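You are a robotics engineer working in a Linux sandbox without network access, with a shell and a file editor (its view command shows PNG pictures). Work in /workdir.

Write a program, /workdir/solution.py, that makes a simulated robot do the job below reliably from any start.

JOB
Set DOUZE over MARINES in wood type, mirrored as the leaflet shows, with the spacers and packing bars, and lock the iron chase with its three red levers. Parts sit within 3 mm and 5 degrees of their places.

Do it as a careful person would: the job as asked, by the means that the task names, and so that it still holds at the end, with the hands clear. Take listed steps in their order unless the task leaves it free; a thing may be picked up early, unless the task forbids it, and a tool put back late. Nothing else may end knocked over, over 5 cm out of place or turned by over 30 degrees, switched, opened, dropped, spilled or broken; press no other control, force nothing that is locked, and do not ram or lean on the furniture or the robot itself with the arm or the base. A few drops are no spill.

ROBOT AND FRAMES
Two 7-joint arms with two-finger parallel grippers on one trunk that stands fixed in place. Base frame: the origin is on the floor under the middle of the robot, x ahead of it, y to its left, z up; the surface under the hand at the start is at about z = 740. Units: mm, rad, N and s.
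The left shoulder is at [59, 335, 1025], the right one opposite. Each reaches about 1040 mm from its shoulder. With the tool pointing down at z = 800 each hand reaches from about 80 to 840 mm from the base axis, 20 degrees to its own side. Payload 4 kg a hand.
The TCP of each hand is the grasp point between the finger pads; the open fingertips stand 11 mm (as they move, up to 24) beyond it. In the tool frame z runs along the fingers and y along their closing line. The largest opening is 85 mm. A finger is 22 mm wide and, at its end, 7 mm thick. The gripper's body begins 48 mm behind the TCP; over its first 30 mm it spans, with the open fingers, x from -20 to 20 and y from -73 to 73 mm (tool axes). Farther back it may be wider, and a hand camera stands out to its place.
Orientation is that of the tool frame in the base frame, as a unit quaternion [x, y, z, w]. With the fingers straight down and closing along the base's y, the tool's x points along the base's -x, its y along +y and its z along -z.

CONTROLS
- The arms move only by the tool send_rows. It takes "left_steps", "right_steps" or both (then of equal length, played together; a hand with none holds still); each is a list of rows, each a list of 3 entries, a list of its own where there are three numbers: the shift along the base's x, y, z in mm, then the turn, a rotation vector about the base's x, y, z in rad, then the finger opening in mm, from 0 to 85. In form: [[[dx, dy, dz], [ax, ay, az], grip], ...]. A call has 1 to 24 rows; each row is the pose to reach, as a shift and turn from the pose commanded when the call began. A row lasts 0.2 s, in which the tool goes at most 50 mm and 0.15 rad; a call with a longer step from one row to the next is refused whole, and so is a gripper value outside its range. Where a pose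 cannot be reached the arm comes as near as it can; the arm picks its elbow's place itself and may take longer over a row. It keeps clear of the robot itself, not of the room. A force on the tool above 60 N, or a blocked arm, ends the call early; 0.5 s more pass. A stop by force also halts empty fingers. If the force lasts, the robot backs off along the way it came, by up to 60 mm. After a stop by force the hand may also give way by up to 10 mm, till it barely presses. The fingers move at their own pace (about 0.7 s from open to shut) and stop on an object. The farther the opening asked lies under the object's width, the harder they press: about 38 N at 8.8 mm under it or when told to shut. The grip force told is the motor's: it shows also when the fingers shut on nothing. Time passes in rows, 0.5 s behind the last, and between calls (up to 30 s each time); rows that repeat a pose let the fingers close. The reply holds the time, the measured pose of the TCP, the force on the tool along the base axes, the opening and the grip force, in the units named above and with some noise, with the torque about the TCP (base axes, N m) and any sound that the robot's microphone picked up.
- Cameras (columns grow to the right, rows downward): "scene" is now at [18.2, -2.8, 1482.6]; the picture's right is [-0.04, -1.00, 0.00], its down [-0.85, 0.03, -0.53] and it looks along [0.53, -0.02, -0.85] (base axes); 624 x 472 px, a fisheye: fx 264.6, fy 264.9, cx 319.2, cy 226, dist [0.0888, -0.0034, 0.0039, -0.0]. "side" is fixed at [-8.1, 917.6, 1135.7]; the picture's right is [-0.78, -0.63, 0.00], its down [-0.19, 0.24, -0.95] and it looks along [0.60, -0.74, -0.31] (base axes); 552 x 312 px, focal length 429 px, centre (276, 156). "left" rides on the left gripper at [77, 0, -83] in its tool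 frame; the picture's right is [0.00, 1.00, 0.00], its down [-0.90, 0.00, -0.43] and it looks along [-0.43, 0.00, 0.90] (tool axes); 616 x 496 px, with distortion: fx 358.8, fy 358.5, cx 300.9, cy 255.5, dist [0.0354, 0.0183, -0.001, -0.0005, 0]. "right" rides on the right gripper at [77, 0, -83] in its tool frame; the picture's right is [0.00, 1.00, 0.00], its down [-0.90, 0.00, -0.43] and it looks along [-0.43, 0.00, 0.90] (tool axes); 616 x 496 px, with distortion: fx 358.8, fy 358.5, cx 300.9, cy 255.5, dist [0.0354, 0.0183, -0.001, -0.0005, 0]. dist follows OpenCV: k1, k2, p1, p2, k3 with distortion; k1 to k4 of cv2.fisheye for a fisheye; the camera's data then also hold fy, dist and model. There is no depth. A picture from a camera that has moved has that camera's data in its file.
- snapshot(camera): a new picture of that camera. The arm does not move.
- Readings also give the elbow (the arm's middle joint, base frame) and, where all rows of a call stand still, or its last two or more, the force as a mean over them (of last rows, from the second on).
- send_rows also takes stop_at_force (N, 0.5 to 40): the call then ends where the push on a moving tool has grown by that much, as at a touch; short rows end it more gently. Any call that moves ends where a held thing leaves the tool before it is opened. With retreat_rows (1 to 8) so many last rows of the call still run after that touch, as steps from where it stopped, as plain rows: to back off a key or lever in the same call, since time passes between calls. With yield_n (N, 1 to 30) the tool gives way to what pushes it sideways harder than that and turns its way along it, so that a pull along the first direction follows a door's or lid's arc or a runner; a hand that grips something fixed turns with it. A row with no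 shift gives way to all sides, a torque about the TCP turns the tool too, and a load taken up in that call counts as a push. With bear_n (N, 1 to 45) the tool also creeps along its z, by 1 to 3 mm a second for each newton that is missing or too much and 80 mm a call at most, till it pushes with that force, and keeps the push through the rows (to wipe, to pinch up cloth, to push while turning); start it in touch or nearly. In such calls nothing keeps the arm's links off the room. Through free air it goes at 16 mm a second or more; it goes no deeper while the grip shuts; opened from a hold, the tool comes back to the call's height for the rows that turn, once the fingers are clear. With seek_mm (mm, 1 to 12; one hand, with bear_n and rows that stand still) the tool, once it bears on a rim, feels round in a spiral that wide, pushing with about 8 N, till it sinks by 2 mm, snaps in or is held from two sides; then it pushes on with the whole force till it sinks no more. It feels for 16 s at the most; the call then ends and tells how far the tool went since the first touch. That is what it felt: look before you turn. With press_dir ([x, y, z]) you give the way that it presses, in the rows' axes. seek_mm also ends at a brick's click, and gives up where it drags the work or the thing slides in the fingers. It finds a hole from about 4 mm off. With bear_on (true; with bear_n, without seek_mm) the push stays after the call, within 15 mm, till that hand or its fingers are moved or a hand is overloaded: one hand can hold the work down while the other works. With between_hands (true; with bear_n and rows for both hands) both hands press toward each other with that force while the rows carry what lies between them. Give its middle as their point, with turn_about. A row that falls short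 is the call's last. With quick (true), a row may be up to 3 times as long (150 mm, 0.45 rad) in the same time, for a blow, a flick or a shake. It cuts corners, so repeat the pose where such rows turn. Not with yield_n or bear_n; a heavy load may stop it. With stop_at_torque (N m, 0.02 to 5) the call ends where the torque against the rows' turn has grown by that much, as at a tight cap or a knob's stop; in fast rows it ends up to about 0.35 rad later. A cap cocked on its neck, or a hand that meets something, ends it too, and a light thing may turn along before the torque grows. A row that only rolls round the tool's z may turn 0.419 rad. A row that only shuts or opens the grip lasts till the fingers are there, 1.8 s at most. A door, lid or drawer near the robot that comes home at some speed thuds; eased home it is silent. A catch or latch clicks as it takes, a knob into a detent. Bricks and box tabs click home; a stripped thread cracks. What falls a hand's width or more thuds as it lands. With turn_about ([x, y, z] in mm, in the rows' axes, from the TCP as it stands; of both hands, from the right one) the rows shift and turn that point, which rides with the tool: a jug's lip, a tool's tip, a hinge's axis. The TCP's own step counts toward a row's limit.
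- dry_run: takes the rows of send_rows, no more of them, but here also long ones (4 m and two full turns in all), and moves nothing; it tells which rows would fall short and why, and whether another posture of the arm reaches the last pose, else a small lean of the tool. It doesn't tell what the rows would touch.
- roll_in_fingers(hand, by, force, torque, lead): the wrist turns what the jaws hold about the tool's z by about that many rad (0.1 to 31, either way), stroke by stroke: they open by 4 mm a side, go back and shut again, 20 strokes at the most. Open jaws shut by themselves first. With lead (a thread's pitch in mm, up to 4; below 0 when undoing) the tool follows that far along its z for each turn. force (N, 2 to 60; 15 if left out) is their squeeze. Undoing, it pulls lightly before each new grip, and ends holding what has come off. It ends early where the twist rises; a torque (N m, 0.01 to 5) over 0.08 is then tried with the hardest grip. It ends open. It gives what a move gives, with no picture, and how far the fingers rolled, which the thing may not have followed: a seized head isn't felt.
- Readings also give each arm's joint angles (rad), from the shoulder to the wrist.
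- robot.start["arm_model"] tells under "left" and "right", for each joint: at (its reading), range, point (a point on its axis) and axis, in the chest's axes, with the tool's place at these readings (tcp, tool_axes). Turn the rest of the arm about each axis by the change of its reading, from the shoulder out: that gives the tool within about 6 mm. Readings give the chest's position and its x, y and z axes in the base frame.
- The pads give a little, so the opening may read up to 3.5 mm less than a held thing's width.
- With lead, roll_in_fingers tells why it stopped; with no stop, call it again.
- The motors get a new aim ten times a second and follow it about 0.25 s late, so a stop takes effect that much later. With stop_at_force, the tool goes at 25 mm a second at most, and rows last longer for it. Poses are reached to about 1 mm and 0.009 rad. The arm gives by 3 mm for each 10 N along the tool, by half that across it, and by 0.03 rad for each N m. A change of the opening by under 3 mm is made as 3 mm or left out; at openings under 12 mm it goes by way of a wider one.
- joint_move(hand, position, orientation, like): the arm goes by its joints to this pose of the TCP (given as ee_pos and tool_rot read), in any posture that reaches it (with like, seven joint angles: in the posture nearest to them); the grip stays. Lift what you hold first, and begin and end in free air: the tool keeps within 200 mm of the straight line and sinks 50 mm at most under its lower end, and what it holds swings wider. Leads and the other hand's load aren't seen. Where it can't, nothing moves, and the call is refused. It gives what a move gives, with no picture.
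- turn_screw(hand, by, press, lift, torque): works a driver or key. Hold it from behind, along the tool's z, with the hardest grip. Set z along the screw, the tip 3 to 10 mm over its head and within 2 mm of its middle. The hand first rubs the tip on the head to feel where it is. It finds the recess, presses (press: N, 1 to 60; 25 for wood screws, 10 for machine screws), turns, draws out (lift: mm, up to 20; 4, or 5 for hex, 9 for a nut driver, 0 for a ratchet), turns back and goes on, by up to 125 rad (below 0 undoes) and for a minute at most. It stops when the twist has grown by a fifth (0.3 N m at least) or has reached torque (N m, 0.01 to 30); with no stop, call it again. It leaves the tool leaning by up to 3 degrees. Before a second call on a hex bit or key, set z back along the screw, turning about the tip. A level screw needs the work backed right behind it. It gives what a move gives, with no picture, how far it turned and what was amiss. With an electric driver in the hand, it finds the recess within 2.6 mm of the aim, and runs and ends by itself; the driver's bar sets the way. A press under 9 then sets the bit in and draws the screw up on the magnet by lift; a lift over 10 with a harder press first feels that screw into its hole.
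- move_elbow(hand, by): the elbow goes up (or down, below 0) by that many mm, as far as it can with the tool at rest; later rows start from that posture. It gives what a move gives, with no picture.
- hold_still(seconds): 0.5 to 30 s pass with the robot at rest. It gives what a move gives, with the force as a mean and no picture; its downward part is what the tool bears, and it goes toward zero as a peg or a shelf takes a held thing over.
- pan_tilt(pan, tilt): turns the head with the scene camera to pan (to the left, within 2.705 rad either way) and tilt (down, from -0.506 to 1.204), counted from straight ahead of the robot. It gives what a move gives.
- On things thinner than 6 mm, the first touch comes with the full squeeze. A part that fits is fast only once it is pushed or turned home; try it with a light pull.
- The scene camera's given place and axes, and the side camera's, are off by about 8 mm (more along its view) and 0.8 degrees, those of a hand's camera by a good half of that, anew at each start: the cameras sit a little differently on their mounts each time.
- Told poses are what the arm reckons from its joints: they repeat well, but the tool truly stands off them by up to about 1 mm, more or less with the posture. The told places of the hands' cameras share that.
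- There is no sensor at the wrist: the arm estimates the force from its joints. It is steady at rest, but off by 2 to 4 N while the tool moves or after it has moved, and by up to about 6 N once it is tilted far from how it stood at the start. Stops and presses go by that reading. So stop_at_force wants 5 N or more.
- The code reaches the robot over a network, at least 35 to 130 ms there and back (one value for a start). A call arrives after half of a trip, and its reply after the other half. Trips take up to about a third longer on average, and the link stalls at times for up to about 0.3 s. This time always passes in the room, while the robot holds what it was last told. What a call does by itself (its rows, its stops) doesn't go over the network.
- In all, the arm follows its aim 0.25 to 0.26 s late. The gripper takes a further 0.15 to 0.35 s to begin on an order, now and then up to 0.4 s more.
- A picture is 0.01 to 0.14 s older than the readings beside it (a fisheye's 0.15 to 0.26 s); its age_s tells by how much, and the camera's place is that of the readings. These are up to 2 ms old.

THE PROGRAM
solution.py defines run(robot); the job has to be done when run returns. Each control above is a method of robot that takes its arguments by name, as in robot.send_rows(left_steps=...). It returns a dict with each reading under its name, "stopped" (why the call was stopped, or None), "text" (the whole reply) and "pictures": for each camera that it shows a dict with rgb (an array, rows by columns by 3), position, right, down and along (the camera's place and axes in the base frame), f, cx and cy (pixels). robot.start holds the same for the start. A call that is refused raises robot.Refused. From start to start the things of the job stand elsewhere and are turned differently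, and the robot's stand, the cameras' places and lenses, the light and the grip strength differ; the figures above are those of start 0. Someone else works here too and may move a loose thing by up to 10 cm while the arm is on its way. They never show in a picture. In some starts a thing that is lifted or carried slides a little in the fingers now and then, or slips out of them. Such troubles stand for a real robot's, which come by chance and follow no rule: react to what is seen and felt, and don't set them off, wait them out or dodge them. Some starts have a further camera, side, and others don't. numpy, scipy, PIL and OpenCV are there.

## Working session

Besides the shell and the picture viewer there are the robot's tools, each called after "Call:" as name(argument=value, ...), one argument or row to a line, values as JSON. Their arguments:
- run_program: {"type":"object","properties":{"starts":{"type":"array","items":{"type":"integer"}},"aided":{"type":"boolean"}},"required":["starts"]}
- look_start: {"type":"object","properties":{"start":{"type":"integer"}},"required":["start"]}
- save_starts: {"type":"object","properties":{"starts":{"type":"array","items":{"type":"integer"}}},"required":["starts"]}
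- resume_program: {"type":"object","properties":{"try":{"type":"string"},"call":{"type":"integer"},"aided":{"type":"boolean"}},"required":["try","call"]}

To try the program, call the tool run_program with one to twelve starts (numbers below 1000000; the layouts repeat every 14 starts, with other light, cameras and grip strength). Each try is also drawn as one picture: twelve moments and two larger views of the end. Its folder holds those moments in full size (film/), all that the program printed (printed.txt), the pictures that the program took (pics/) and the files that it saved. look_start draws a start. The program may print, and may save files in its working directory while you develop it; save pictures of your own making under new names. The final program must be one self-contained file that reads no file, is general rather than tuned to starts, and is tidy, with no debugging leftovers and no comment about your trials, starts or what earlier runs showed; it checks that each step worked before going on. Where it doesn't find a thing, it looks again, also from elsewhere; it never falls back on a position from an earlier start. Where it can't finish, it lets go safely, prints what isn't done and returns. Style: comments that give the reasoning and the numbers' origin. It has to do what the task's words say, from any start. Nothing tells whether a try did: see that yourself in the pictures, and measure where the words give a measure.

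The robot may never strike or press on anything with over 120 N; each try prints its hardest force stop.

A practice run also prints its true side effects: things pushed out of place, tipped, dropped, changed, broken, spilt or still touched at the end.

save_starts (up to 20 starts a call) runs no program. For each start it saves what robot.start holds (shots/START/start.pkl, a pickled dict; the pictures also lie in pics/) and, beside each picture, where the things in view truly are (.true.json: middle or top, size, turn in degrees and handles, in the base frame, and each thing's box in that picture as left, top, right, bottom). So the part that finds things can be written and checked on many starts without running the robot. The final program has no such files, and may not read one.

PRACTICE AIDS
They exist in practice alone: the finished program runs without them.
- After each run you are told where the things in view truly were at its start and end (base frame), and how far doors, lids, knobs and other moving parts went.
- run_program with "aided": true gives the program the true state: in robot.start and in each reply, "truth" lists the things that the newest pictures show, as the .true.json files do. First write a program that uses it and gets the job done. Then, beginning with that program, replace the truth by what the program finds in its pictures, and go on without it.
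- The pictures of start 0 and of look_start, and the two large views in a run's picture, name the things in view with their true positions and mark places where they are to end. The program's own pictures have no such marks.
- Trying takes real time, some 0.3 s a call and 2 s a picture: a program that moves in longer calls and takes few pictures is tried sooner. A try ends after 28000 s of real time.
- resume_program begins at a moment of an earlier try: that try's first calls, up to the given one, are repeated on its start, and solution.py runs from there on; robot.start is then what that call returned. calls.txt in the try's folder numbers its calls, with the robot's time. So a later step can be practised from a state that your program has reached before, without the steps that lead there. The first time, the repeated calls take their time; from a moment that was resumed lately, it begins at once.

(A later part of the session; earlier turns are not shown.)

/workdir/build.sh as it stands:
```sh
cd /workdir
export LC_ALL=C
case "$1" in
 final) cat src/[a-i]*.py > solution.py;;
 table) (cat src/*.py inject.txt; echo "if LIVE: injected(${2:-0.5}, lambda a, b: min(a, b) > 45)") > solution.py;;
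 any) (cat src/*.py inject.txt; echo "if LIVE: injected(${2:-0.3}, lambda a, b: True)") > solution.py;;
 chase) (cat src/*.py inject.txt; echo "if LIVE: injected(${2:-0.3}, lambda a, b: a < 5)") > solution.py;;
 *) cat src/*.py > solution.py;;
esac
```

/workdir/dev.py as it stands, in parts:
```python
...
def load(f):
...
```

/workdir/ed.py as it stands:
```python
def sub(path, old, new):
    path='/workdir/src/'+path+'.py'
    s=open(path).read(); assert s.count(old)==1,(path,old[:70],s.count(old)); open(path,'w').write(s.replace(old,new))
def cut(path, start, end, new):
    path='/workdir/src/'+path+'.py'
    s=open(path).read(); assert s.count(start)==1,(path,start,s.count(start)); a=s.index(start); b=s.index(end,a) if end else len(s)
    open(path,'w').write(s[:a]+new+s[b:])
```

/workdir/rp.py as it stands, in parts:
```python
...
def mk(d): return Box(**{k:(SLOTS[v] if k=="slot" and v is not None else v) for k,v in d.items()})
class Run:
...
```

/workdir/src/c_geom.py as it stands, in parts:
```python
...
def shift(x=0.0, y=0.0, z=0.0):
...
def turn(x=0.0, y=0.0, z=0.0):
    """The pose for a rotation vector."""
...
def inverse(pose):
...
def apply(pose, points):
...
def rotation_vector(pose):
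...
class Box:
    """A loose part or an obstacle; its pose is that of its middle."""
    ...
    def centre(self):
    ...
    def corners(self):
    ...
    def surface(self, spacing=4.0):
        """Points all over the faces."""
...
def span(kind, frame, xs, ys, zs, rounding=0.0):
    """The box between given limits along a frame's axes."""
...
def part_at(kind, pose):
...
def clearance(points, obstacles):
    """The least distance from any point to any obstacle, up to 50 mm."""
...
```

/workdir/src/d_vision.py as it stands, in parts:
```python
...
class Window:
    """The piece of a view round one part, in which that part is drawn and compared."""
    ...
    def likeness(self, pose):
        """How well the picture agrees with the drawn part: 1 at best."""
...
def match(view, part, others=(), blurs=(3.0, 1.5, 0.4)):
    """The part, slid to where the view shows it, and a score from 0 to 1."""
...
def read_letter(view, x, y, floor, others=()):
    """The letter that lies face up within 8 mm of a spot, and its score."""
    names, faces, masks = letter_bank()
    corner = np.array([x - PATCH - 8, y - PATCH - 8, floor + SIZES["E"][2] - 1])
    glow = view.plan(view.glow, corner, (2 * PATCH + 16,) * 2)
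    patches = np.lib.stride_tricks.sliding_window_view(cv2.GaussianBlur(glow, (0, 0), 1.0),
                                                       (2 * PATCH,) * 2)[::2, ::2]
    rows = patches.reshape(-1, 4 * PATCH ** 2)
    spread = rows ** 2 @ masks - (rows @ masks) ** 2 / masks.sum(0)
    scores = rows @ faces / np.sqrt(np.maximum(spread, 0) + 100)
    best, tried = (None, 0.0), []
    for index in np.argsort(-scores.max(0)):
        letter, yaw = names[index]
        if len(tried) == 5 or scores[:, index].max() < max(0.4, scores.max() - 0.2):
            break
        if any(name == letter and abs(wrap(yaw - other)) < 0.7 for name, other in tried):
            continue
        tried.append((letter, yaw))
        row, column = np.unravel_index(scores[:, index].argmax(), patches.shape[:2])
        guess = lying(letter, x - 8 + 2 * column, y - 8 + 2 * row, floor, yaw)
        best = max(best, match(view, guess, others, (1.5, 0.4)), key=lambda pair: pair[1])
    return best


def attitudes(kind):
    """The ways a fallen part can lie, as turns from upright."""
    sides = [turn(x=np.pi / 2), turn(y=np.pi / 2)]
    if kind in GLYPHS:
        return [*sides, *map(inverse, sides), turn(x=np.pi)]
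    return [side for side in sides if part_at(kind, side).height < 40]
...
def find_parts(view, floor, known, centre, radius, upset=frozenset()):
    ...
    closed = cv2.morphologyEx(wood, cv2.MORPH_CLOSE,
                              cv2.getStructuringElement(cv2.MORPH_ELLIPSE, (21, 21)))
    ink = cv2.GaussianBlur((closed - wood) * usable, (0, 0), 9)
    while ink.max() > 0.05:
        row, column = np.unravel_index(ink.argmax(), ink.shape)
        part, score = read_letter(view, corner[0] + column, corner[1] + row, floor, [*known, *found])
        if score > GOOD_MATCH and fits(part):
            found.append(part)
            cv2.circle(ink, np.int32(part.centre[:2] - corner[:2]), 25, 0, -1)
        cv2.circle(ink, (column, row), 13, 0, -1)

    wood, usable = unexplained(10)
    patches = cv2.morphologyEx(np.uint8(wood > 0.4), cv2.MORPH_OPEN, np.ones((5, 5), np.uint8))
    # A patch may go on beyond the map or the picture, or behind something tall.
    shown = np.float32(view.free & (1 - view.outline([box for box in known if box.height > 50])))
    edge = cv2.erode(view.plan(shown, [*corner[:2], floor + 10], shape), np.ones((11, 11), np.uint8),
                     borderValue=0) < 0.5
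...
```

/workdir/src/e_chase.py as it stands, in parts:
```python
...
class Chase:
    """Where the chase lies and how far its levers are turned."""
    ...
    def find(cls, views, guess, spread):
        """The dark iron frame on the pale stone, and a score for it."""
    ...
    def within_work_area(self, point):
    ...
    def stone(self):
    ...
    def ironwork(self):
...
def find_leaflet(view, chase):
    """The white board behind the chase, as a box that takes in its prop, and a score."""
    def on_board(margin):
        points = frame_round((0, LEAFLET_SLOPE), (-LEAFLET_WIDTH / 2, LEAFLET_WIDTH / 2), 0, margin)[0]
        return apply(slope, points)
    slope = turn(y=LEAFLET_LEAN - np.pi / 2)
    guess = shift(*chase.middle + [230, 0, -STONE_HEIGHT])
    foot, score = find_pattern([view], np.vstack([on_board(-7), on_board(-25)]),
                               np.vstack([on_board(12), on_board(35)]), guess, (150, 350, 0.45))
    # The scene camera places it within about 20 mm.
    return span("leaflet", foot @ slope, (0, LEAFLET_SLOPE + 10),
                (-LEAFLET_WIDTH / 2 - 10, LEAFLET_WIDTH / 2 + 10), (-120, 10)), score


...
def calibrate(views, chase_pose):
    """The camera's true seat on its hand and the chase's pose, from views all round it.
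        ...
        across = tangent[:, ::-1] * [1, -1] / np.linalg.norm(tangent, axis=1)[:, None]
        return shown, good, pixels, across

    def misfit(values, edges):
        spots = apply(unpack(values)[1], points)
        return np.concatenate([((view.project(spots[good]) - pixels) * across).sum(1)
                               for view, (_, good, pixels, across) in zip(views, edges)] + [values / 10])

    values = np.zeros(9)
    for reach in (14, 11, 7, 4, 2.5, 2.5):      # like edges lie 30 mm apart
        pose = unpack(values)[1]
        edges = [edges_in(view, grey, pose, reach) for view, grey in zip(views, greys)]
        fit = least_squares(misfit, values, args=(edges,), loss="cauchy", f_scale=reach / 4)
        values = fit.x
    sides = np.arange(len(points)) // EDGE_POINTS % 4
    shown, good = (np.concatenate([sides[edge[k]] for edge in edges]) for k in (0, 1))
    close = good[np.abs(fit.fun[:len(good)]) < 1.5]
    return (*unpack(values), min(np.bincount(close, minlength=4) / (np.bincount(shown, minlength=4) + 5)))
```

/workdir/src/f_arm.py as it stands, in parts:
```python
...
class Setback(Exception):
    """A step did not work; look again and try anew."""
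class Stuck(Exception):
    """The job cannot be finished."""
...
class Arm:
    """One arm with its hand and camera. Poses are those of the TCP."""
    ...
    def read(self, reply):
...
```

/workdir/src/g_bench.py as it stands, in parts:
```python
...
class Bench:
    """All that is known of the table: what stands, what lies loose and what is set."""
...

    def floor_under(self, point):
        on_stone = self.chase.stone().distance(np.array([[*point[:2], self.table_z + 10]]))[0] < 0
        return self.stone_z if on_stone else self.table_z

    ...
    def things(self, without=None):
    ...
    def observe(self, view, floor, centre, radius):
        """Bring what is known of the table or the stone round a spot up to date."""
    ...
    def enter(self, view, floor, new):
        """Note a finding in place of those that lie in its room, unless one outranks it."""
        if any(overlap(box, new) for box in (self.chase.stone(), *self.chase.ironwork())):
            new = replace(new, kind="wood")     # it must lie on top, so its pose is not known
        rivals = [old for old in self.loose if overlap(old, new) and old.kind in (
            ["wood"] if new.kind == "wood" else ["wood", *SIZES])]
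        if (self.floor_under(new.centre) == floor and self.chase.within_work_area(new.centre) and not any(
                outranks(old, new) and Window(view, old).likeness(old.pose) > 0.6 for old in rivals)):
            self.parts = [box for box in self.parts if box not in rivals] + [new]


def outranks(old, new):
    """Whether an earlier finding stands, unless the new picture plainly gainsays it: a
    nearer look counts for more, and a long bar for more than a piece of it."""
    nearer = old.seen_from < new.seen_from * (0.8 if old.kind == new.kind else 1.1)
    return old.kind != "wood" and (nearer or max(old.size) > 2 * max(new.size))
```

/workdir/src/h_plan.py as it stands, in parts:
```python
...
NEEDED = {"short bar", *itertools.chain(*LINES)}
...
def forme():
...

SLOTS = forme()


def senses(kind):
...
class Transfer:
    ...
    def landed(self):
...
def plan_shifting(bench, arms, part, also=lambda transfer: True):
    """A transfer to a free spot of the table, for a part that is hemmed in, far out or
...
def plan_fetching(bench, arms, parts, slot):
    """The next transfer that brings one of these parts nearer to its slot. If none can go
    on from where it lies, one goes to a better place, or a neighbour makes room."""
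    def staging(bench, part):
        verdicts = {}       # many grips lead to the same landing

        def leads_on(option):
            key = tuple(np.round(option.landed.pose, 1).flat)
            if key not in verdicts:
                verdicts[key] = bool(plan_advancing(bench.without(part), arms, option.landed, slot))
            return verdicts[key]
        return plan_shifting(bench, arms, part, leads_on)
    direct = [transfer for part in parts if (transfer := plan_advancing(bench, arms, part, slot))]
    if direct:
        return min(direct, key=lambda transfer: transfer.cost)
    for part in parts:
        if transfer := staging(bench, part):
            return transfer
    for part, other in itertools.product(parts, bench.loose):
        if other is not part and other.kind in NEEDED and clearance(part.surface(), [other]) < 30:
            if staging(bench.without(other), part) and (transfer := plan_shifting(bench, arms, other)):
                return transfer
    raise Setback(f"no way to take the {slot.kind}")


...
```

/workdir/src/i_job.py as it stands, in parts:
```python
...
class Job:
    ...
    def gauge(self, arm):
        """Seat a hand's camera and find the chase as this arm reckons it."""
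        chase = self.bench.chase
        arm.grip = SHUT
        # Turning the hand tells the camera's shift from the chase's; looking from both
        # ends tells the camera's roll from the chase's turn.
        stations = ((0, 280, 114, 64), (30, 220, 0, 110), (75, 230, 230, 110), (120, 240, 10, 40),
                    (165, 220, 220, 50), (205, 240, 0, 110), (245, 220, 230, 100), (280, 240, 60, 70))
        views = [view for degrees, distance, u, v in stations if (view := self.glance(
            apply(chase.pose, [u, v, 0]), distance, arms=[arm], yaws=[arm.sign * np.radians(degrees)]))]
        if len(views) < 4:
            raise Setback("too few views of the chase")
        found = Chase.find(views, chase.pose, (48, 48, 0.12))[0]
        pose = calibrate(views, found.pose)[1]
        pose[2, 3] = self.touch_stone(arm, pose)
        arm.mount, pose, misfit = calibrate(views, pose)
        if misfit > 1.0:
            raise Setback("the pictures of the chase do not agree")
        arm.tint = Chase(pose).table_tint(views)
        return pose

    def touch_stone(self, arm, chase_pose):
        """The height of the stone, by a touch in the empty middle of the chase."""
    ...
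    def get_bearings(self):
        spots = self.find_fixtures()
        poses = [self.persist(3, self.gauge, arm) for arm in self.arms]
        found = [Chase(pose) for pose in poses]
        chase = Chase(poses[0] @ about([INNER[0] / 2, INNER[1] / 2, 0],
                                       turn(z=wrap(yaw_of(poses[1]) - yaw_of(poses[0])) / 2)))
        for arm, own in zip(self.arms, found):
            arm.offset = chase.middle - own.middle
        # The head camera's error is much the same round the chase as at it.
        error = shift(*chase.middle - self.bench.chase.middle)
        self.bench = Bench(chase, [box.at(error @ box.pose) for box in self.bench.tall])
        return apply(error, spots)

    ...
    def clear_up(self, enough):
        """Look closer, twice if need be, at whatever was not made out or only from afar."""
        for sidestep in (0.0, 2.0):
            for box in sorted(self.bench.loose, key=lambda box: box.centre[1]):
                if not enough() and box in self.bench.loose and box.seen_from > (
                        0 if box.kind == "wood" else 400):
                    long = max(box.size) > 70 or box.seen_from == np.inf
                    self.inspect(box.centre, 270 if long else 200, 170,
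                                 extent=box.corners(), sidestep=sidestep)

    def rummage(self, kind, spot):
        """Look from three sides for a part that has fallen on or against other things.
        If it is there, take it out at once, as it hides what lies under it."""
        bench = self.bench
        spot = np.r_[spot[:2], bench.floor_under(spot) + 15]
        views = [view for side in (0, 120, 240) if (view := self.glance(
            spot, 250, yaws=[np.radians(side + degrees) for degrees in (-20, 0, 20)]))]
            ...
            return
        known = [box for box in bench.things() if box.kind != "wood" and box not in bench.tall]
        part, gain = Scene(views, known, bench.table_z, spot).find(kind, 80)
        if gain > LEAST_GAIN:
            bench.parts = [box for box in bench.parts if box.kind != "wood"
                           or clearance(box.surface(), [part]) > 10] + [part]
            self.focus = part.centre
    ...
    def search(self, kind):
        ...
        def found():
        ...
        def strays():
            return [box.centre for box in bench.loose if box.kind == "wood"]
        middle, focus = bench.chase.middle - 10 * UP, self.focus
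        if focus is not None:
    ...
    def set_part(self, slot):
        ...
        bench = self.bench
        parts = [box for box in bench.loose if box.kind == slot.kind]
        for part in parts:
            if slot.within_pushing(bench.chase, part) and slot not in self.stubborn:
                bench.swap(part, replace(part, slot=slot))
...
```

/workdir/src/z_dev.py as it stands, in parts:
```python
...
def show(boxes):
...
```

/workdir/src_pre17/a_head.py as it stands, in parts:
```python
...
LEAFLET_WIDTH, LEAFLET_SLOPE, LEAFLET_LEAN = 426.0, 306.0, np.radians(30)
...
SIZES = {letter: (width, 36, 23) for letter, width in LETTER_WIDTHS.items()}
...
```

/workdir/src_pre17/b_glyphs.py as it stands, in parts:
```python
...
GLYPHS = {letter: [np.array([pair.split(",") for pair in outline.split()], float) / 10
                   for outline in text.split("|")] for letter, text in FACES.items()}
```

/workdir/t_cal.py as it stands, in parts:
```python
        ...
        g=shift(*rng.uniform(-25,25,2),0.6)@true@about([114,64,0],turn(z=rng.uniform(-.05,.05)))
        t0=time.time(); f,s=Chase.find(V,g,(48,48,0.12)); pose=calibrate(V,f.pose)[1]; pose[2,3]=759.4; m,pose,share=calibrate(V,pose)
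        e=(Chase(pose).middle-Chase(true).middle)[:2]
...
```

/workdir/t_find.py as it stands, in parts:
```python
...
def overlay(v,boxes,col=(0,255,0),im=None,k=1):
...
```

```bash
cd /workdir; export OMP_NUM_THREADS=1; python - <<'E'
from ed import *
sub('e_chase','''    values = np.zeros(9)
''','''    seat = inverse(views[0].told) @ views[0].pose
    values = np.r_[seat[:3, 3], 500 * rotation_vector(seat), 0, 0, 0]
''')
s=open('src/e_chase.py').read()
s+='''

def locate_chase(views, guess):
    """The chase's pose, or None, from the views of a camera whose seat is not known yet.

    A seat that is far off shifts the picture by a rail's width, which swaps light and dark.
    So if the told seat gives no fit, seats to each side of it are tried."""
    for x, y in itertools.product((0, 10, -10), repeat=2):
        for view in views:
            view.pose = view.told @ shift(x, y)
        _, pose, share = calibrate(views, Chase.find(views, guess, (48, 48, 0.12))[0].pose)
        if share > 0.5:     # on the wrong edges, hardly any point of two sides fits
            return pose
    return None
'''
open('src/e_chase.py','w').write(s)
cut('i_job','''        if len(views) < 4:''','''        arm.tint = Chase(pose)''','''        pose = locate_chase(views, chase.pose) if len(views) > 3 else None
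        if pose is None:
            raise Setback("the pictures of the chase do not agree")
        pose[2, 3] = self.touch_stone(arm, pose)
        arm.mount, pose, _ = calibrate(views, pose)
''')
sub('i_job','''        found = [Chase(pose) for pose in poses]
''','''        found = [Chase(pose) for pose in poses]
        if np.linalg.norm(found[0].middle - found[1].middle) > 7:      # each arm is true to 2 mm or so
            raise Stuck("the two hands do not agree on where the chase is")
''')
# letters: look-alikes
sub('d_vision','''        best = max(best, match(view, guess, others, (1.5, 0.4)), key=lambda pair: pair[1])
    return best''','''        best = max(best, match(view, guess, others, (1.5, 0.4)), key=lambda pair: pair[1])
    if best[1] > 0.75:
        # The flat templates may rank a look-alike first (O for D), so with the block's
        # place known, every letter of about its width is tried there, either way round.
        block = best[0]
        best = max(best, *(match(view, part_at(letter, block.pose @ turn(z=yaw)), others, (1.5, 0.4))
                           for letter, yaw in itertools.product(GLYPHS, (0, np.pi))
                           if abs(SIZES[letter][0] - block.size[0]) <= 4), key=lambda pair: pair[1])
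    return best''')
sub('d_vision','''            cv2.circle(ink, np.int32(part.centre[:2] - corner[:2]), 25, 0, -1)''','''            cv2.circle(ink, np.int32(part.centre[:2] - corner[:2]), 25, 0, -1)''')
E
sh build.sh; sed -i 's/t0=time.time(); f,s=Chase.find(V,g,(48,48,0.12)); pose=calibrate(V,f.pose)\[1\];/t0=time.time(); pose=locate_chase(V,g); f=Chase(pose); s=0;/' t_cal.py;  (python t_cal.py 2 1.5 018 016 014 017 > /tmp/a.txt 2>&1 &); python t_cal.py 3 2 018 016 014 017 > /tmp/b.txt 2>&1; sleep 5; for f in a b; do echo $f; grep -c . /tmp/$f.txt; grep "BAD\|Error" /tmp/$f.txt; done; grep -c " [2-9]s" /tmp/b.txt
```

```text
a
32
018_start30 [-0. -1.] 0.00 -> [-0.3 -0.8] |m|5 0.83 2s   [-2.  0.] 0.00 -> [-2.   0.3] |m|6 0.85 3s BAD
b
36
018_start30 [-0. -1.] 0.00 -> [-0.3 -0.8] |m|7 0.83 2s   [-2.  0.] 0.00 -> [-2.   0.3] |m|7 0.85 2s BAD
TypeError: 'NoneType' object does not support item assignment
31
```

```bash
cd /workdir; export OMP_NUM_THREADS=1; grep -h HUNT runs/01[78]*/notes.txt | awk '{print $2,$3,$(NF-3)}' | sort -k3 -n | tr '\n' ';'; echo; python t_hunt.py 018_start29:M:715,9:101,102,103 018_start28:strip:615,85:86,87,88; cat > t_tmp.py <<'E'
from rp import *
r=Run('runs/018_start28'); print([(b.kind,b.centre.round(),b.corners().min(0).round(),b.corners().max(0).round()) for b in r.tall]); print(apply(r.tall[0].pose,np.array([[-158,0,55],[-158,-223,55],[-158,223,55]])))
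E
python t_tmp.py
```

```text
D [442. -143.4;D [640. -137.91;D [640. -137.5;strip [589. -132.39;strip [589. -131.87;D [442. -125.82;D [640. -125.51;strip [589. -123.93;D [640. -121.33;D [442. -120.74;strip [589. -120.14;D [442. -116.84;D [640. -114.49;D [640. -112.74;D [640. -110.69;D [443. -105.49;D [640. -102.77;D [640. -100.59;D [640. -100.49;D [589. -100.0;D [640. -100.0;D [640. -99.67;D [640. -99.67;D [640. -99.64;D [640. -99.57;D [640. -99.13;D [442. -97.98;D [442. -95.56;D [407. -91.55;D [442. -85.32;D [ -57.04;M [689. 27.06;M [689. 39.22;M [715. 50.68;strip [589. 109.41;strip [589. 175.04;strip [589. 194.77;E [677. 272.86;N [617. 328.49;Z [728. 365.65;Z [727. 441.53;spacer [ 674.46;Z [603. 710.46;U [838. 759.09;O [548. 832.84;strip [622. 889.64;strip [622. 891.96;strip [589. 909.39;strip [615. 921.55;E [659. 1086.24;strip [752. 1664.62;long bar 1931.0;strip [615. 2104.54;strip [695. 2172.03;strip [690. 2313.65;strip [691. 2375.12;long bar 2405.55;strip [627. 3022.5;
018_start29:M:715,9:101,102,103 [725.3  23.6 794.1] up [ 0.06 -0.01 -1.  ] gain 53 0.3 4.4s
018_start28:strip:615,85:86,87,88 [712.9 133.4 743.9] up [ 0.   -1.    0.02] gain 2114 0.3 8.1s
[('leaflet', array([843.,  77., 849.]), array([ 703., -149.,  680.]), array([ 984.,  303., 1018.])), ('pot', array([937., 667., 860.]), array([872., 602., 740.]), array([1002.,  732.,  980.]))]
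[[ 716.87   79.6   739.52]
 [ 711.67 -143.34  739.52]
 [ 722.07  302.54  739.52]]
```

View /workdir/v/a.png

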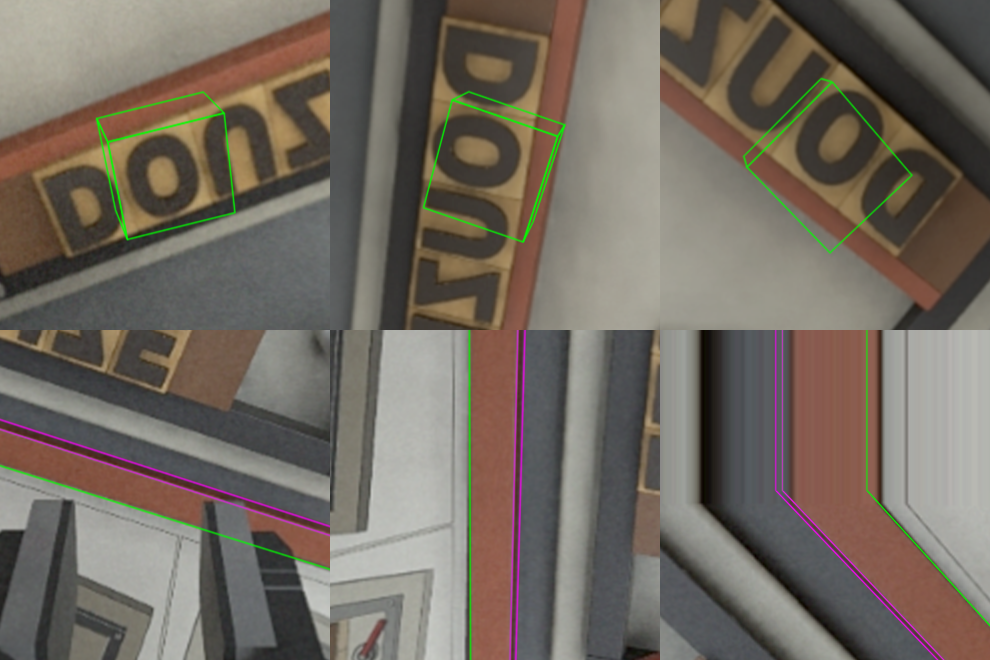

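```bash
cd /workdir; export OMP_NUM_THREADS=1; cat > t_show.py <<'E'
from rp import *
r=Run('runs/'+sys.argv[1]); ims=[]
for i in map(int,sys.argv[2:]):
    v=r.view(i); im=overlay(v,[mk(b) for b in r.log[i+(i+1<len(r.log))]['parts'] if b['slot'] is None]); cv2.putText(im,str(i),(8,24),0,.8,(255,255,0),2); ims.append(im)
while len(ims)%2 and len(ims)>1: ims.append(ims[0]*0)
Image.fromarray(np.vstack([np.hstack(ims[k:k+2]) for k in range(0,len(ims),2)])).save('v/a.png')
E
python t_show.py 018_start29 96 100 101 104; grep -n "wood\|SETB" runs/018_start29/notes.txt | tail -20 | cut -c1-200
```

```text
8:SETBACK INJECTED DROP at [712. -46. 828.] #30 c84
38:SETBACK INJECTED DROP at [713. 154. 829.] #39 c142
74:SETBACK INJECTED DROP at [723.  97. 831.] #51 c225
76:spacer 701.9 -97.4 100 ~[-1.  0.  0.][-0.2  1. ] @241 | wood 708.2 26.0 90 @inf #52 c228
79:spacer 701.9 -97.4 100 ~[-1.  0.  0.][-0.2  1. ] @241 | wood 707.1 27.1 88 @305 #53 c230
81:spacer 701.9 -97.4 100 ~[-1.  0.  0.][-0.2  1. ] @241 | wood 707.1 27.1 88 @305 #54 c232
109:SETBACK INJECTED DROP at [692.  43. 829.] #67 c288
111:E 697.6 -415.6 -75 @245 | spacer 701.9 -97.4 100 ~[-1.  0.  0.][-0.2  1. ] @241 | wood 657.5 -26.4 46 @299 #68 c291
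114:E 697.6 -415.6 -75 @245 | spacer 701.9 -97.4 100 ~[-1.  0.  0.][-0.2  1. ] @241 | wood 658.1 -26.5 46 @307 #69 c293
116:E 697.6 -415.6 -75 @245 | spacer 702.0 -98.2 102 ~[-1.  0.  0.][-0.2  1. ] @236 | wood 659.9 -25.8 45 @209 #70 c295
118:E 697.6 -415.6 -75 @245 | spacer 702.0 -98.2 102 ~[-1.  0.  0.][-0.2  1. ] @236 | wood 662.8 -19.9 39 @213 #71 c297
120:E 697.6 -415.6 -75 @245 | spacer 702.0 -98.2 102 ~[-1.  0.  0.][-0.2  1. ] @236 | wood 662.3 -21.2 45 @268 #72 c299
122:E 697.6 -415.6 -75 @245 | spacer 702.0 -98.2 102 ~[-1.  0.  0.][-0.2  1. ] @236 | wood 662.5 -20.2 40 @210 #73 c301
124:E 697.6 -415.6 -75 @245 | spacer 702.1 -98.3 102 ~[-1.  0.  0.][-0.2  1. ] @262 | wood 659.0 -26.2 45 @212 #74 c303
163:SETBACK INJECTED DROP at [656.  91. 830.] #87 c396
165:E 697.6 -415.6 -75 @245 | wood 522.6 83.6 89 @inf #88 c399
168:E 697.6 -415.6 -75 @245 | wood 522.2 79.2 88 @inf #89 c401
186:SETBACK INJECTED DROP at [709.  10. 831.] #95 c431
```

View /workdir/v/a.png

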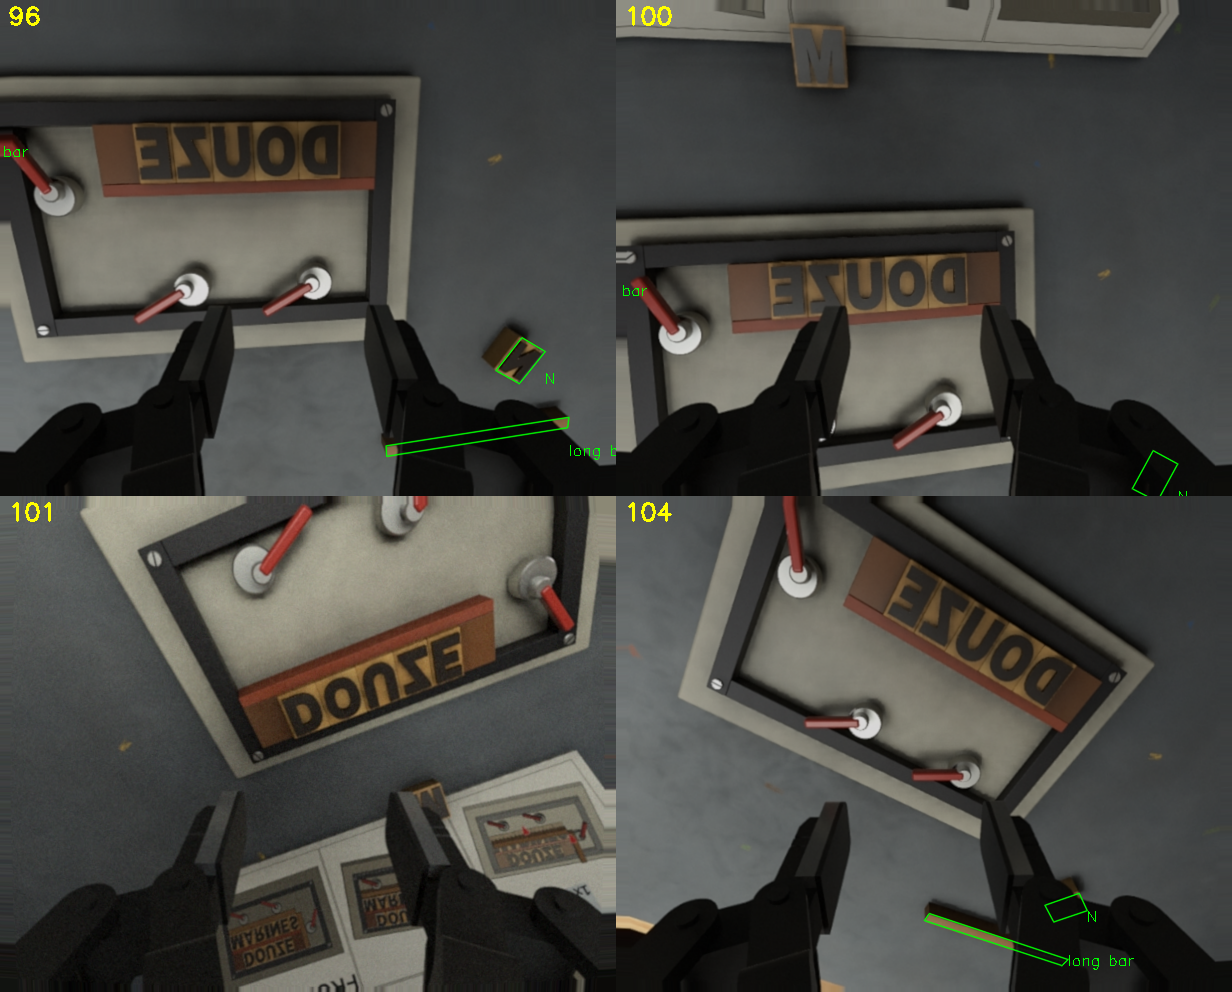

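```bash
cd /workdir; export OMP_NUM_THREADS=1; python - <<'E'
from ed import *
sub('e_chase','''    # The scene camera places it within about 20 mm.
    return span("leaflet", foot @ slope, (0, LEAFLET_SLOPE + 10),''','''    # It is placed within about 10 mm. Its blank lower margin is left out, so that a part
    # which has rolled against it still shows; the overhang keeps the fingers off it.
    return span("leaflet", foot @ slope, (28, LEAFLET_SLOPE + 10),''')
sub('g_bench','''    def floor_under(self''','''    def doubtful(self, box):
        """Whether a loose thing is not made out, or more of its kind are known than exist."""
        count = sum(part.kind == box.kind for part in self.parts)
        return not box.slot and count > STOCK[box.kind]

    def floor_under(self''')
sub('h_plan','''SLOTS = forme()
''','''SLOTS = forme()
STOCK = Counter([*(slot.kind for slot in SLOTS), "C", "P"])
''')
cut('g_bench','''        if (self.floor_under(new.centre) == floor and''',None,'''        if (self.floor_under(new.centre) == floor and self.chase.within_work_area(new.centre)
                and not any(self.outranks(old, new, view) for old in rivals)):
            self.parts = [box for box in self.parts if box not in rivals] + [new]

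    def outranks(self, old, new, view):
        """Whether an earlier finding stands, unless the new picture plainly gainsays it: a
        nearer look counts for more, and a long bar for more than a piece of it."""
        nearer = old.seen_from < new.seen_from * (0.8 if old.kind == new.kind else 1.1)
        return (not self.doubtful(old) and (nearer or max(old.size) > 2 * max(new.size))
                and Window(view, old).likeness(old.pose) > 0.6)
''')
sub('i_job','''                if not enough() and box in self.bench.loose and box.seen_from > (
                        0 if box.kind == "wood" else 400):''','''                if not enough() and box in self.bench.loose and (
                        self.bench.doubtful(box) or box.seen_from > 400):''')
sub('i_job','''        known = [box for box in bench.things() if box.kind != "wood" and box not in bench.tall]
''','''        known = [bench.chase.stone(), *bench.chase.ironwork(),
                 *itertools.filterfalse(bench.doubtful, bench.parts)]
''')
sub('i_job','''            bench.parts = [box for box in bench.parts if box.kind != "wood"
                           or clearance(box.surface(), [part]) > 10] + [part]''','''            bench.parts = [box for box in bench.parts if not bench.doubtful(box)
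                           or clearance(box.surface(), [part]) > 5] + [part]''')
sub('i_job','''if box.kind == "wood"]
        middle, focus''','''if bench.doubtful(box)]
        middle, focus''')
sub('i_job','''        parts = [box for box in bench.loose if box.kind == slot.kind]
        for part in parts:
            if slot.within''','''        parts = [box for box in bench.loose if box.kind == slot.kind]
        for part in parts:
            if slot.within''')
sub('h_plan','''    direct = [transfer for part in parts if''','''    # Whatever has fallen into the chase is in the way there, so it is used or taken out first.
    for part in bench.loose:
        if part.kind in NEEDED and bench.floor_under(part.centre) == bench.stone_z:
            if part.kind == slot.kind:
                parts = [part]
            elif transfer := plan_shifting(bench, arms, part):
                return transfer
    direct = [transfer for part in parts if''')
E
sh build.sh; python -c "import solution"; cat > t_tmp.py <<'E'
from rp import *
d=pickle.load(open('shots/0/start.pkl','rb'))
class R: start=d
arms=[Arm(R,'left'),Arm(R,'right')]
for p,i,xy in (('018_start25',30,(442,18)),('018_start31',51,(407,-59)),('018_start29',100,(805,9))):
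    r=Run('runs/'+p); v=r.view(i); lf=r.tall[0]; r.tall[0]=Box('leaflet',lf.pose@shift(14),(lf.size[0]-28,*lf.size[1:]))
    B=Bench(r.chase,r.tall,[mk(b) for b in r.log[i]['parts']]); B.upset=r.log[i]['upset']; t0=time.time()
    B.observe(v,B.table_z,np.r_[xy,750],110 if i<99 else 280); N=[b for b in B.loose if np.hypot(*(b.centre[:2]-xy))<90]; show(N); print(time.time()-t0)
    if i==100:
        t=plan_fetching(B,arms,[b for b in N if b.kind=='M'],SLOTS[8]); print(t.arm.side,t.cost,t.landed.centre)
for p,i,k in (('018_start26',66,7),('018_start33',62,7)):
    r=Run('runs/'+p); B=Bench(r.chase,r.tall,[mk(b) for b in r.log[i]['parts']])
    t=plan_fetching(B,arms,[b for b in B.loose if b.kind=='strip'],SLOTS[k]); print(t.part.kind,t.arm.side,t.cost,t.landed.centre)
E
python t_tmp.py
```

```text
D 442.9 17.8 -58 @220 | E 378.9 -18.7 27 @247 | I 459.8 93.4 163 @206 #-1 c0
4.414170742034912
D 405.7 -59.0 -118 @211 | I 416.7 17.6 -61 @184 #-1 c0
3.0457851886749268
 #-1 c0
4.9847962856292725Traceback (most recent call last):
  File "/workdir/t_tmp.py", line 10, in <module>
    t=plan_fetching(B,arms,[b for b in N if b.kind=='M'],SLOTS[8]); print(t.arm.side,t.cost,t.landed.centre)
  File "/workdir/solution.py", line 1714, in plan_fetching
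    raise Setback(f"no way to take the {slot.kind}")
solution.Setback: no way to take the M
```

```bash
cd /workdir && ls && wc -l src/*.py && cat build.sh && cat t_tmp.py
```

```text
ba0.py
ba1.npy
ba1.py
ba2.py
build.sh
col.py
crop.py
dev.py
ed.py
gl0.py
gl1.py
gl2.py
gl3.py
gl4.py
glyphs.pkl
inject.txt
lf0.py
mini.py
mont.py
pics
poly0.pkl
poly1.pkl
prof.py
resume.txt
rp.py
runs
shots
solution.py
src
src_014
src_pre15
src_pre17
start0
t_cal.py
t_cls.py
t_crop.py
t_dist.py
t_elb.py
t_find.py
t_h.py
t_head.py
t_hunt.py
t_lev.py
t_mc.py
t_obs.py
t_patch.py
t_plan.py
t_scene.py
t_see.py
t_sense.py
t_sense2.py
t_show.py
t_side.py
t_sw.py
t_tmp.py
t_unm.py
t_ways.py
v
wrglyph.py
    56 src/a_head.py
    35 src/b_glyphs.py
   191 src/c_geom.py
   387 src/d_vision.py
   117 src/dz_hunt.py
   229 src/e_chase.py
   225 src/f_arm.py
   102 src/g_bench.py
   447 src/h_plan.py
   611 src/i_job.py
    78 src/z_dev.py
  2478 total
cd /workdir
export LC_ALL=C
case "$1" in
 final) cat src/[a-i]*.py > solution.py;;
 table) (cat src/*.py inject.txt; echo "if LIVE: injected(${2:-0.5}, lambda a, b: min(a, b) > 45)") > solution.py;;
 any) (cat src/*.py inject.txt; echo "if LIVE: injected(${2:-0.3}, lambda a, b: True)") > solution.py;;
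 chase) (cat src/*.py inject.txt; echo "if LIVE: injected(${2:-0.3}, lambda a, b: a < 5)") > solution.py;;
 *) cat src/*.py > solution.py;;
esac
from rp import *
d=pickle.load(open('shots/0/start.pkl','rb'))
class R: start=d
arms=[Arm(R,'left'),Arm(R,'right')]
for p,i,xy in (('018_start25',30,(442,18)),('018_start31',51,(407,-59)),('018_start29',100,(805,9))):
    r=Run('runs/'+p); v=r.view(i); lf=r.tall[0]; r.tall[0]=Box('leaflet',lf.pose@shift(14),(lf.size[0]-28,*lf.size[1:]))
    B=Bench(r.chase,r.tall,[mk(b) for b in r.log[i]['parts']]); B.upset=r.log[i]['upset']; t0=time.time()
    B.observe(v,B.table_z,np.r_[xy,750],110 if i<99 else 280); N=[b for b in B.loose if np.hypot(*(b.centre[:2]-xy))<90]; show(N); print(time.time()-t0)
    if i==100:
        t=plan_fetching(B,arms,[b for b in N if b.kind=='M'],SLOTS[8]); print(t.arm.side,t.cost,t.landed.centre)
for p,i,k in (('018_start26',66,7),('018_start33',62,7)):
    r=Run('runs/'+p); B=Bench(r.chase,r.tall,[mk(b) for b in r.log[i]['parts']])
    t=plan_fetching(B,arms,[b for b in B.loose if b.kind=='strip'],SLOTS[k]); print(t.part.kind,t.arm.side,t.cost,t.landed.centre)
```

```bash
cd /workdir && cat src/a_head.py src/c_geom.py && head -c 1500 src/b_glyphs.py
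```

```text
"""Set DOUZE over MARINES in wood type and lock the chase.

The hand cameras are calibrated on the chase. Each part is found by matching its
drawn outline to the pictures, carried into the chase, set down a finger's
thickness short of its place and pushed home with the shut fingertips. Then the
three cam levers are swung to their stops.

Units are mm and rad. A pose is a 4 x 4 matrix. The chase's own frame has its
origin on the stone in the far right inner corner, u running left along the far
rail and v toward the robot. These are the directions "along the line" and "down
the page" of the print, so in (u, v) the mirrored forme reads like ordinary text.
"""
import contextlib
import functools
import itertools
from collections import Counter
from dataclasses import dataclass, replace

import cv2
import numpy as np
from scipy.ndimage import map_coordinates
from scipy.optimize import least_squares
from scipy.spatial.transform import Rotation

# ------------------------------------------------------------------ the things

# Sizes of the chase, triangulated from hand camera pictures.
INNER = (227.5, 128.8)                  # clear space between the rails, along u and v
RAIL_WIDTH, RAIL_HEIGHT = 14.0, 12.0
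STONE = (-35.4, 263.3, -30.4, 168.5)    # u from, u to, v from, v to
STONE_HEIGHT = 20.0
TABLE_Z = 740.0                         # as the task gives it; a touch refines it
WORK_AREA = (480.0, 660.0)              # half axes of the table's room round the chase
NEAR_EDGE = 385.0                       # the table ends this far before the chase's middle
WALL = 810.0                            # and the room this far to the right of it

# Each lever's pivot (u, v) and its direction when open. The leaflet shows them
# locked a third of a turn further anticlockwise. The side one comes first: the
# lines must close up lengthwise before the other two pinch them.
LEVERS = (((208.0, 40.3), np.radians(-60)), ((44.5, 109.0), np.radians(30)),
          ((133.5, 109.0), np.radians(30)))
LEVER_SWING = np.radians(120)
LEVER_LENGTH, LEVER_WIDTH, LEVER_TOP = 39.5, 6.0, 23.0
CAM_RADIUS, CAM_THROW, CAM_HEIGHT, POST_RADIUS = 12.5, 4.5, 12.5, 5.5

# The leaflet is a board that leans back behind the chase.
LEAFLET_WIDTH, LEAFLET_SLOPE, LEAFLET_LEAN = 426.0, 306.0, np.radians(30)

# Sizes along u, v and up. C and P lie on the table too and must be left alone.
LETTER_WIDTHS = dict(A=29, C=26, D=28, E=22, I=14, M=34, N=28, O=28, P=26, R=27, S=24,
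                     U=26, Z=24)
SIZES = {letter: (width, 36, 23) for letter, width in LETTER_WIDTHS.items()}
SIZES.update({"spacer": (25, 36, 17), "strip": (178, 8, 17), "long bar": (178, 12, 17),
              "short bar": (12, 79, 17)})
RELIEF = 3.0                            # the inked face stands this high on its block


# -------------------------------------------------------------------- geometry

UP = np.array([0.0, 0.0, 1.0])


def shift(x=0.0, y=0.0, z=0.0):
    pose = np.eye(4)
    pose[:3, 3] = x, y, z
    return pose


def turn(x=0.0, y=0.0, z=0.0):
    """The pose for a rotation vector."""
    pose = np.eye(4)
    pose[:3, :3] = cv2.Rodrigues(np.array([x, y, z], float))[0]
    return pose


def inverse(pose):
    return np.linalg.inv(pose)


def apply(pose, points):
    return np.asarray(points, float) @ pose[:3, :3].T + pose[:3, 3]


def rotation_vector(pose):
    return Rotation.from_matrix(pose[:3, :3]).as_rotvec()


def yaw_of(pose):
    return np.arctan2(pose[1, 0], pose[0, 0])


def wrap(angle):
    return (angle + np.pi) % (2 * np.pi) - np.pi


def apart(first, second):
    """How far two poses are from each other; a turn counts as at 100 mm from its axis."""
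    return (np.linalg.norm((first - second)[:3, 3])
            + 100 * np.linalg.norm(rotation_vector(first @ inverse(second))))


def turn_onto(first, second):
    """The least turn that takes one direction into another, as a rotation vector."""
    hinge = np.cross(first, second)
    sine = np.linalg.norm(hinge)
    return hinge * np.arctan2(sine, np.dot(first, second)) / max(sine, 1e-9)


def about(point, motion):
    """The motion, carried out about a point instead of the origin."""
    return shift(*point) @ motion @ shift(*-np.asarray(point))


CORNERS = np.array(list(itertools.product((-0.5, 0.5), repeat=3)))


@dataclass(eq=False)
class Box:
    """A loose part or an obstacle; its pose is that of its middle."""
    kind: str
    pose: np.ndarray
    size: tuple
    rounding: float = 0.0       # radius of the upright edges
    seen_from: float = np.inf   # how remote the look was that gave the pose
    slot: object = None         # its place in the forme, once it is set there

    @property
    def centre(self):
        return self.pose[:3, 3]

    @property
    def height(self):
        return np.abs(self.pose[2, :3]) @ self.size

    @property
    def upright(self):
        return self.pose[2, 2] > 0.9

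    @property
    def levelling(self):
        """The least turn that would lay it flat, though not on end."""
        axis = (np.abs(self.pose[2, :3]) * np.less(self.size, 40)).argmax()
        return turn(*turn_onto(self.pose[:3, axis] * np.sign(self.pose[2, axis]), UP))

    @property
    def bottom(self):
        return self.centre[2] - self.height / 2

    @property
    def top(self):
        return self.centre[2] + self.height / 2

    def at(self, pose):
        return replace(self, pose=pose)

    def corners(self):
        return apply(self.pose, CORNERS * self.size)

    def surface(self, spacing=4.0):
        """Points all over the faces."""
        return apply(self.pose, box_points(tuple(self.size), spacing))

    def distance(self, points):
        """Signed distance of each point from the surface."""
        beyond = np.abs((points - self.centre) @ self.pose[:3, :3]) - np.divide(self.size, 2)
        flat = beyond[:, :2] + self.rounding
        aside = (np.linalg.norm(np.maximum(flat, 0), axis=1) + np.minimum(flat.max(1), 0)
                 - self.rounding)
        above = beyond[:, 2]
        return (np.hypot(np.maximum(aside, 0), np.maximum(above, 0))
                + np.minimum(np.maximum(aside, above), 0))


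@functools.lru_cache(maxsize=None)
def box_points(size, spacing):
    axes = [np.linspace(-s / 2, s / 2, int(np.ceil(s / spacing)) + 1) for s in size]
    grid = np.stack(np.meshgrid(*axes), -1).reshape(-1, 3)
    return grid[np.isclose(np.abs(grid), np.divide(size, 2)).any(1)]


def span(kind, frame, xs, ys, zs, rounding=0.0):
    """The box between given limits along a frame's axes."""
    limits = np.array([xs, ys, zs], float)
    return Box(kind, frame @ shift(*limits.mean(1)), tuple(np.ptp(limits, axis=1)), rounding)


def part_at(kind, pose):
    return Box(kind, pose, SIZES[kind])


def clearance(points, obstacles):
    """The least distance from any point to any obstacle, up to 50 mm."""
    low, high = points.min(0), points.max(0)
    least = 50.0
    for box in obstacles:
        reach = np.abs(box.pose[:3, :3]) @ box.size / 2
        if np.maximum(box.centre - reach - high, low - box.centre - reach).max() < least:
            least = min(least, box.distance(points).min())
    return least


def overlap(first, second):
    """Whether two boxes lie so far into each other that they cannot be two things."""
    return min(first.distance(second.surface(6.0)).min(), second.distance(first.surface(6.0)).min(),
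               first.distance(second.centre[None])[0] - 6) < -3.5


# --------------------------------------------------------------------- the hand

PAD_WIDTH, PAD_THICKNESS = 22.0, 7.0
FINGER_THICKNESS = 13.0     # with the link behind the pad, from 6 mm above the tip on
OPEN, SHUT = 85.0, 0.0
DOWN = turn(y=np.pi)        # fingers straight down, closing along y


def tip_reach(gap):
    """How far the fingertips stand beyond the TCP. They swing on 57 mm links, from
    11 mm when open to the 24.4 mm that a touch on the table gives when shut."""
    return np.sqrt(57.15 ** 2 - (gap / 2 - 4.9) ** 2) - 32.5


@functools.lru_cache(maxsize=None)
def finger_boxes(gap):
    """Pads, links and knuckles in the tool frame, as the other hand's camera shows them."""
    tip, inner, here = tip_reach(gap), gap / 2, np.eye(4)
    boxes = []
    for side in (-1, 1):
        for kind, half, across, along in (
                ("pad", PAD_WIDTH / 2, (inner, inner + PAD_THICKNESS), (tip - 38, tip)),
                ("link", 7.5, (inner + PAD_THICKNESS, inner + FINGER_THICKNESS),
                 (tip - 44, tip - 6)),
                ("knuckle", 15, (inner, inner + 33), (tip - 62, tip - 42)),
                ("crank", 20, (0, 62 + gap / 8), (-78, min(tip - 60, -48)))):
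            boxes.append(span(kind, here, (-half, half), np.multiply(side, across), along))
    return boxes


@functools.lru_cache(maxsize=None)
def hand_points(gap):
    """Points on the whole hand up to the wrist joint, in the tool frame."""
    here = np.eye(4)
    body = (span("camera", here, (-56, 102), (-24, 24), (-125, -78)),
            span("flange", here, (-45, 90), (-45, 45), (-185, -125)),
            span("wrist", here, (-50, 50), (-50, 50), (-360, -185)))
    fine = [box.surface(3.0 if box.kind in ("pad", "link") else 9.0) for box in finger_boxes(gap)]
    return np.vstack(fine + [box.surface(16.0) for box in body])

# The letters' faces, traced from close pictures: u, v pairs in tenths of a mm from
# the block's middle. A bar sets off the outline of a counter.
FACES = {
    "A": "-43,-156 42,-156 127,156 50,157 36,115 -38,115 -53,157 -125,156 | 4,-69 12,41 -16,37",
    "C": "-23,154 -68,133 -92,103 -110,45 -112,1 -109,-51 -89,-108 -65,-135 -35,-154 25,-155 "
         "66,-135 89,-108 104,-72 109,-28 45,-26 32,-67 10,-81 -16,-79 -29,-63 -38,-36 -40,21 "
         "-34,54 -20,77 2,82 37,64 48,27 102,29 109,34 106,68 89,113 58,143 25,154",
    "D": "50,-143 74,-126 94,-103 112,-58 116,-7 112,50 96,97 69,132 30,150 -8,156 -118,156 "
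         "-120,121 -120,-156 15,-154 | -4,-75 -31,-75 -38,-71 -39,51 -32,78 -2,80 28,62 38,29 "
         "36,-35 25,-62",
    "E": "-92,-157 88,-156 87,-82 -23,-74 -22,-47 71,-40 71,33 -24,38 -21,74 90,82 89,156 "
         "-91,155",
    "I": "-47,-153 47,-153 47,153 -47,153",
    "M": "-151,-153 -40,-153 6,2 44,-153 151,-154 152,152 71,151 73,-29 33,152 -37,152 -77,-26 "
         "-69,152 -149,155",
    "N": "-121,-155 -54,-155 45,-19 51,-155 120,-155 121,155 54,155 -45,19 -51,155 -120,155",
    "O": "34,-153 69,-138 94,-115 113,-85 123,-33 122,36 109,88 80,128 58,143 25,154 -26,153 "
         "-65,139 -90,117 -109,87 -124,23 -116,-65 -99,-102 -70,-135 -44,-147 -12,-156 | 5,-82 "
         "-18,-81 -35,-66 -44,-50 -49,15 -34,59 -22,73 -5,84 27,77 43,52 48,24 45,-44 23,-77",
    "P": "63,-148 92,-114 108,-72 107,-26 88,20 71,37 51,51 -29,58 -32,154 -107,156 -111,99
```

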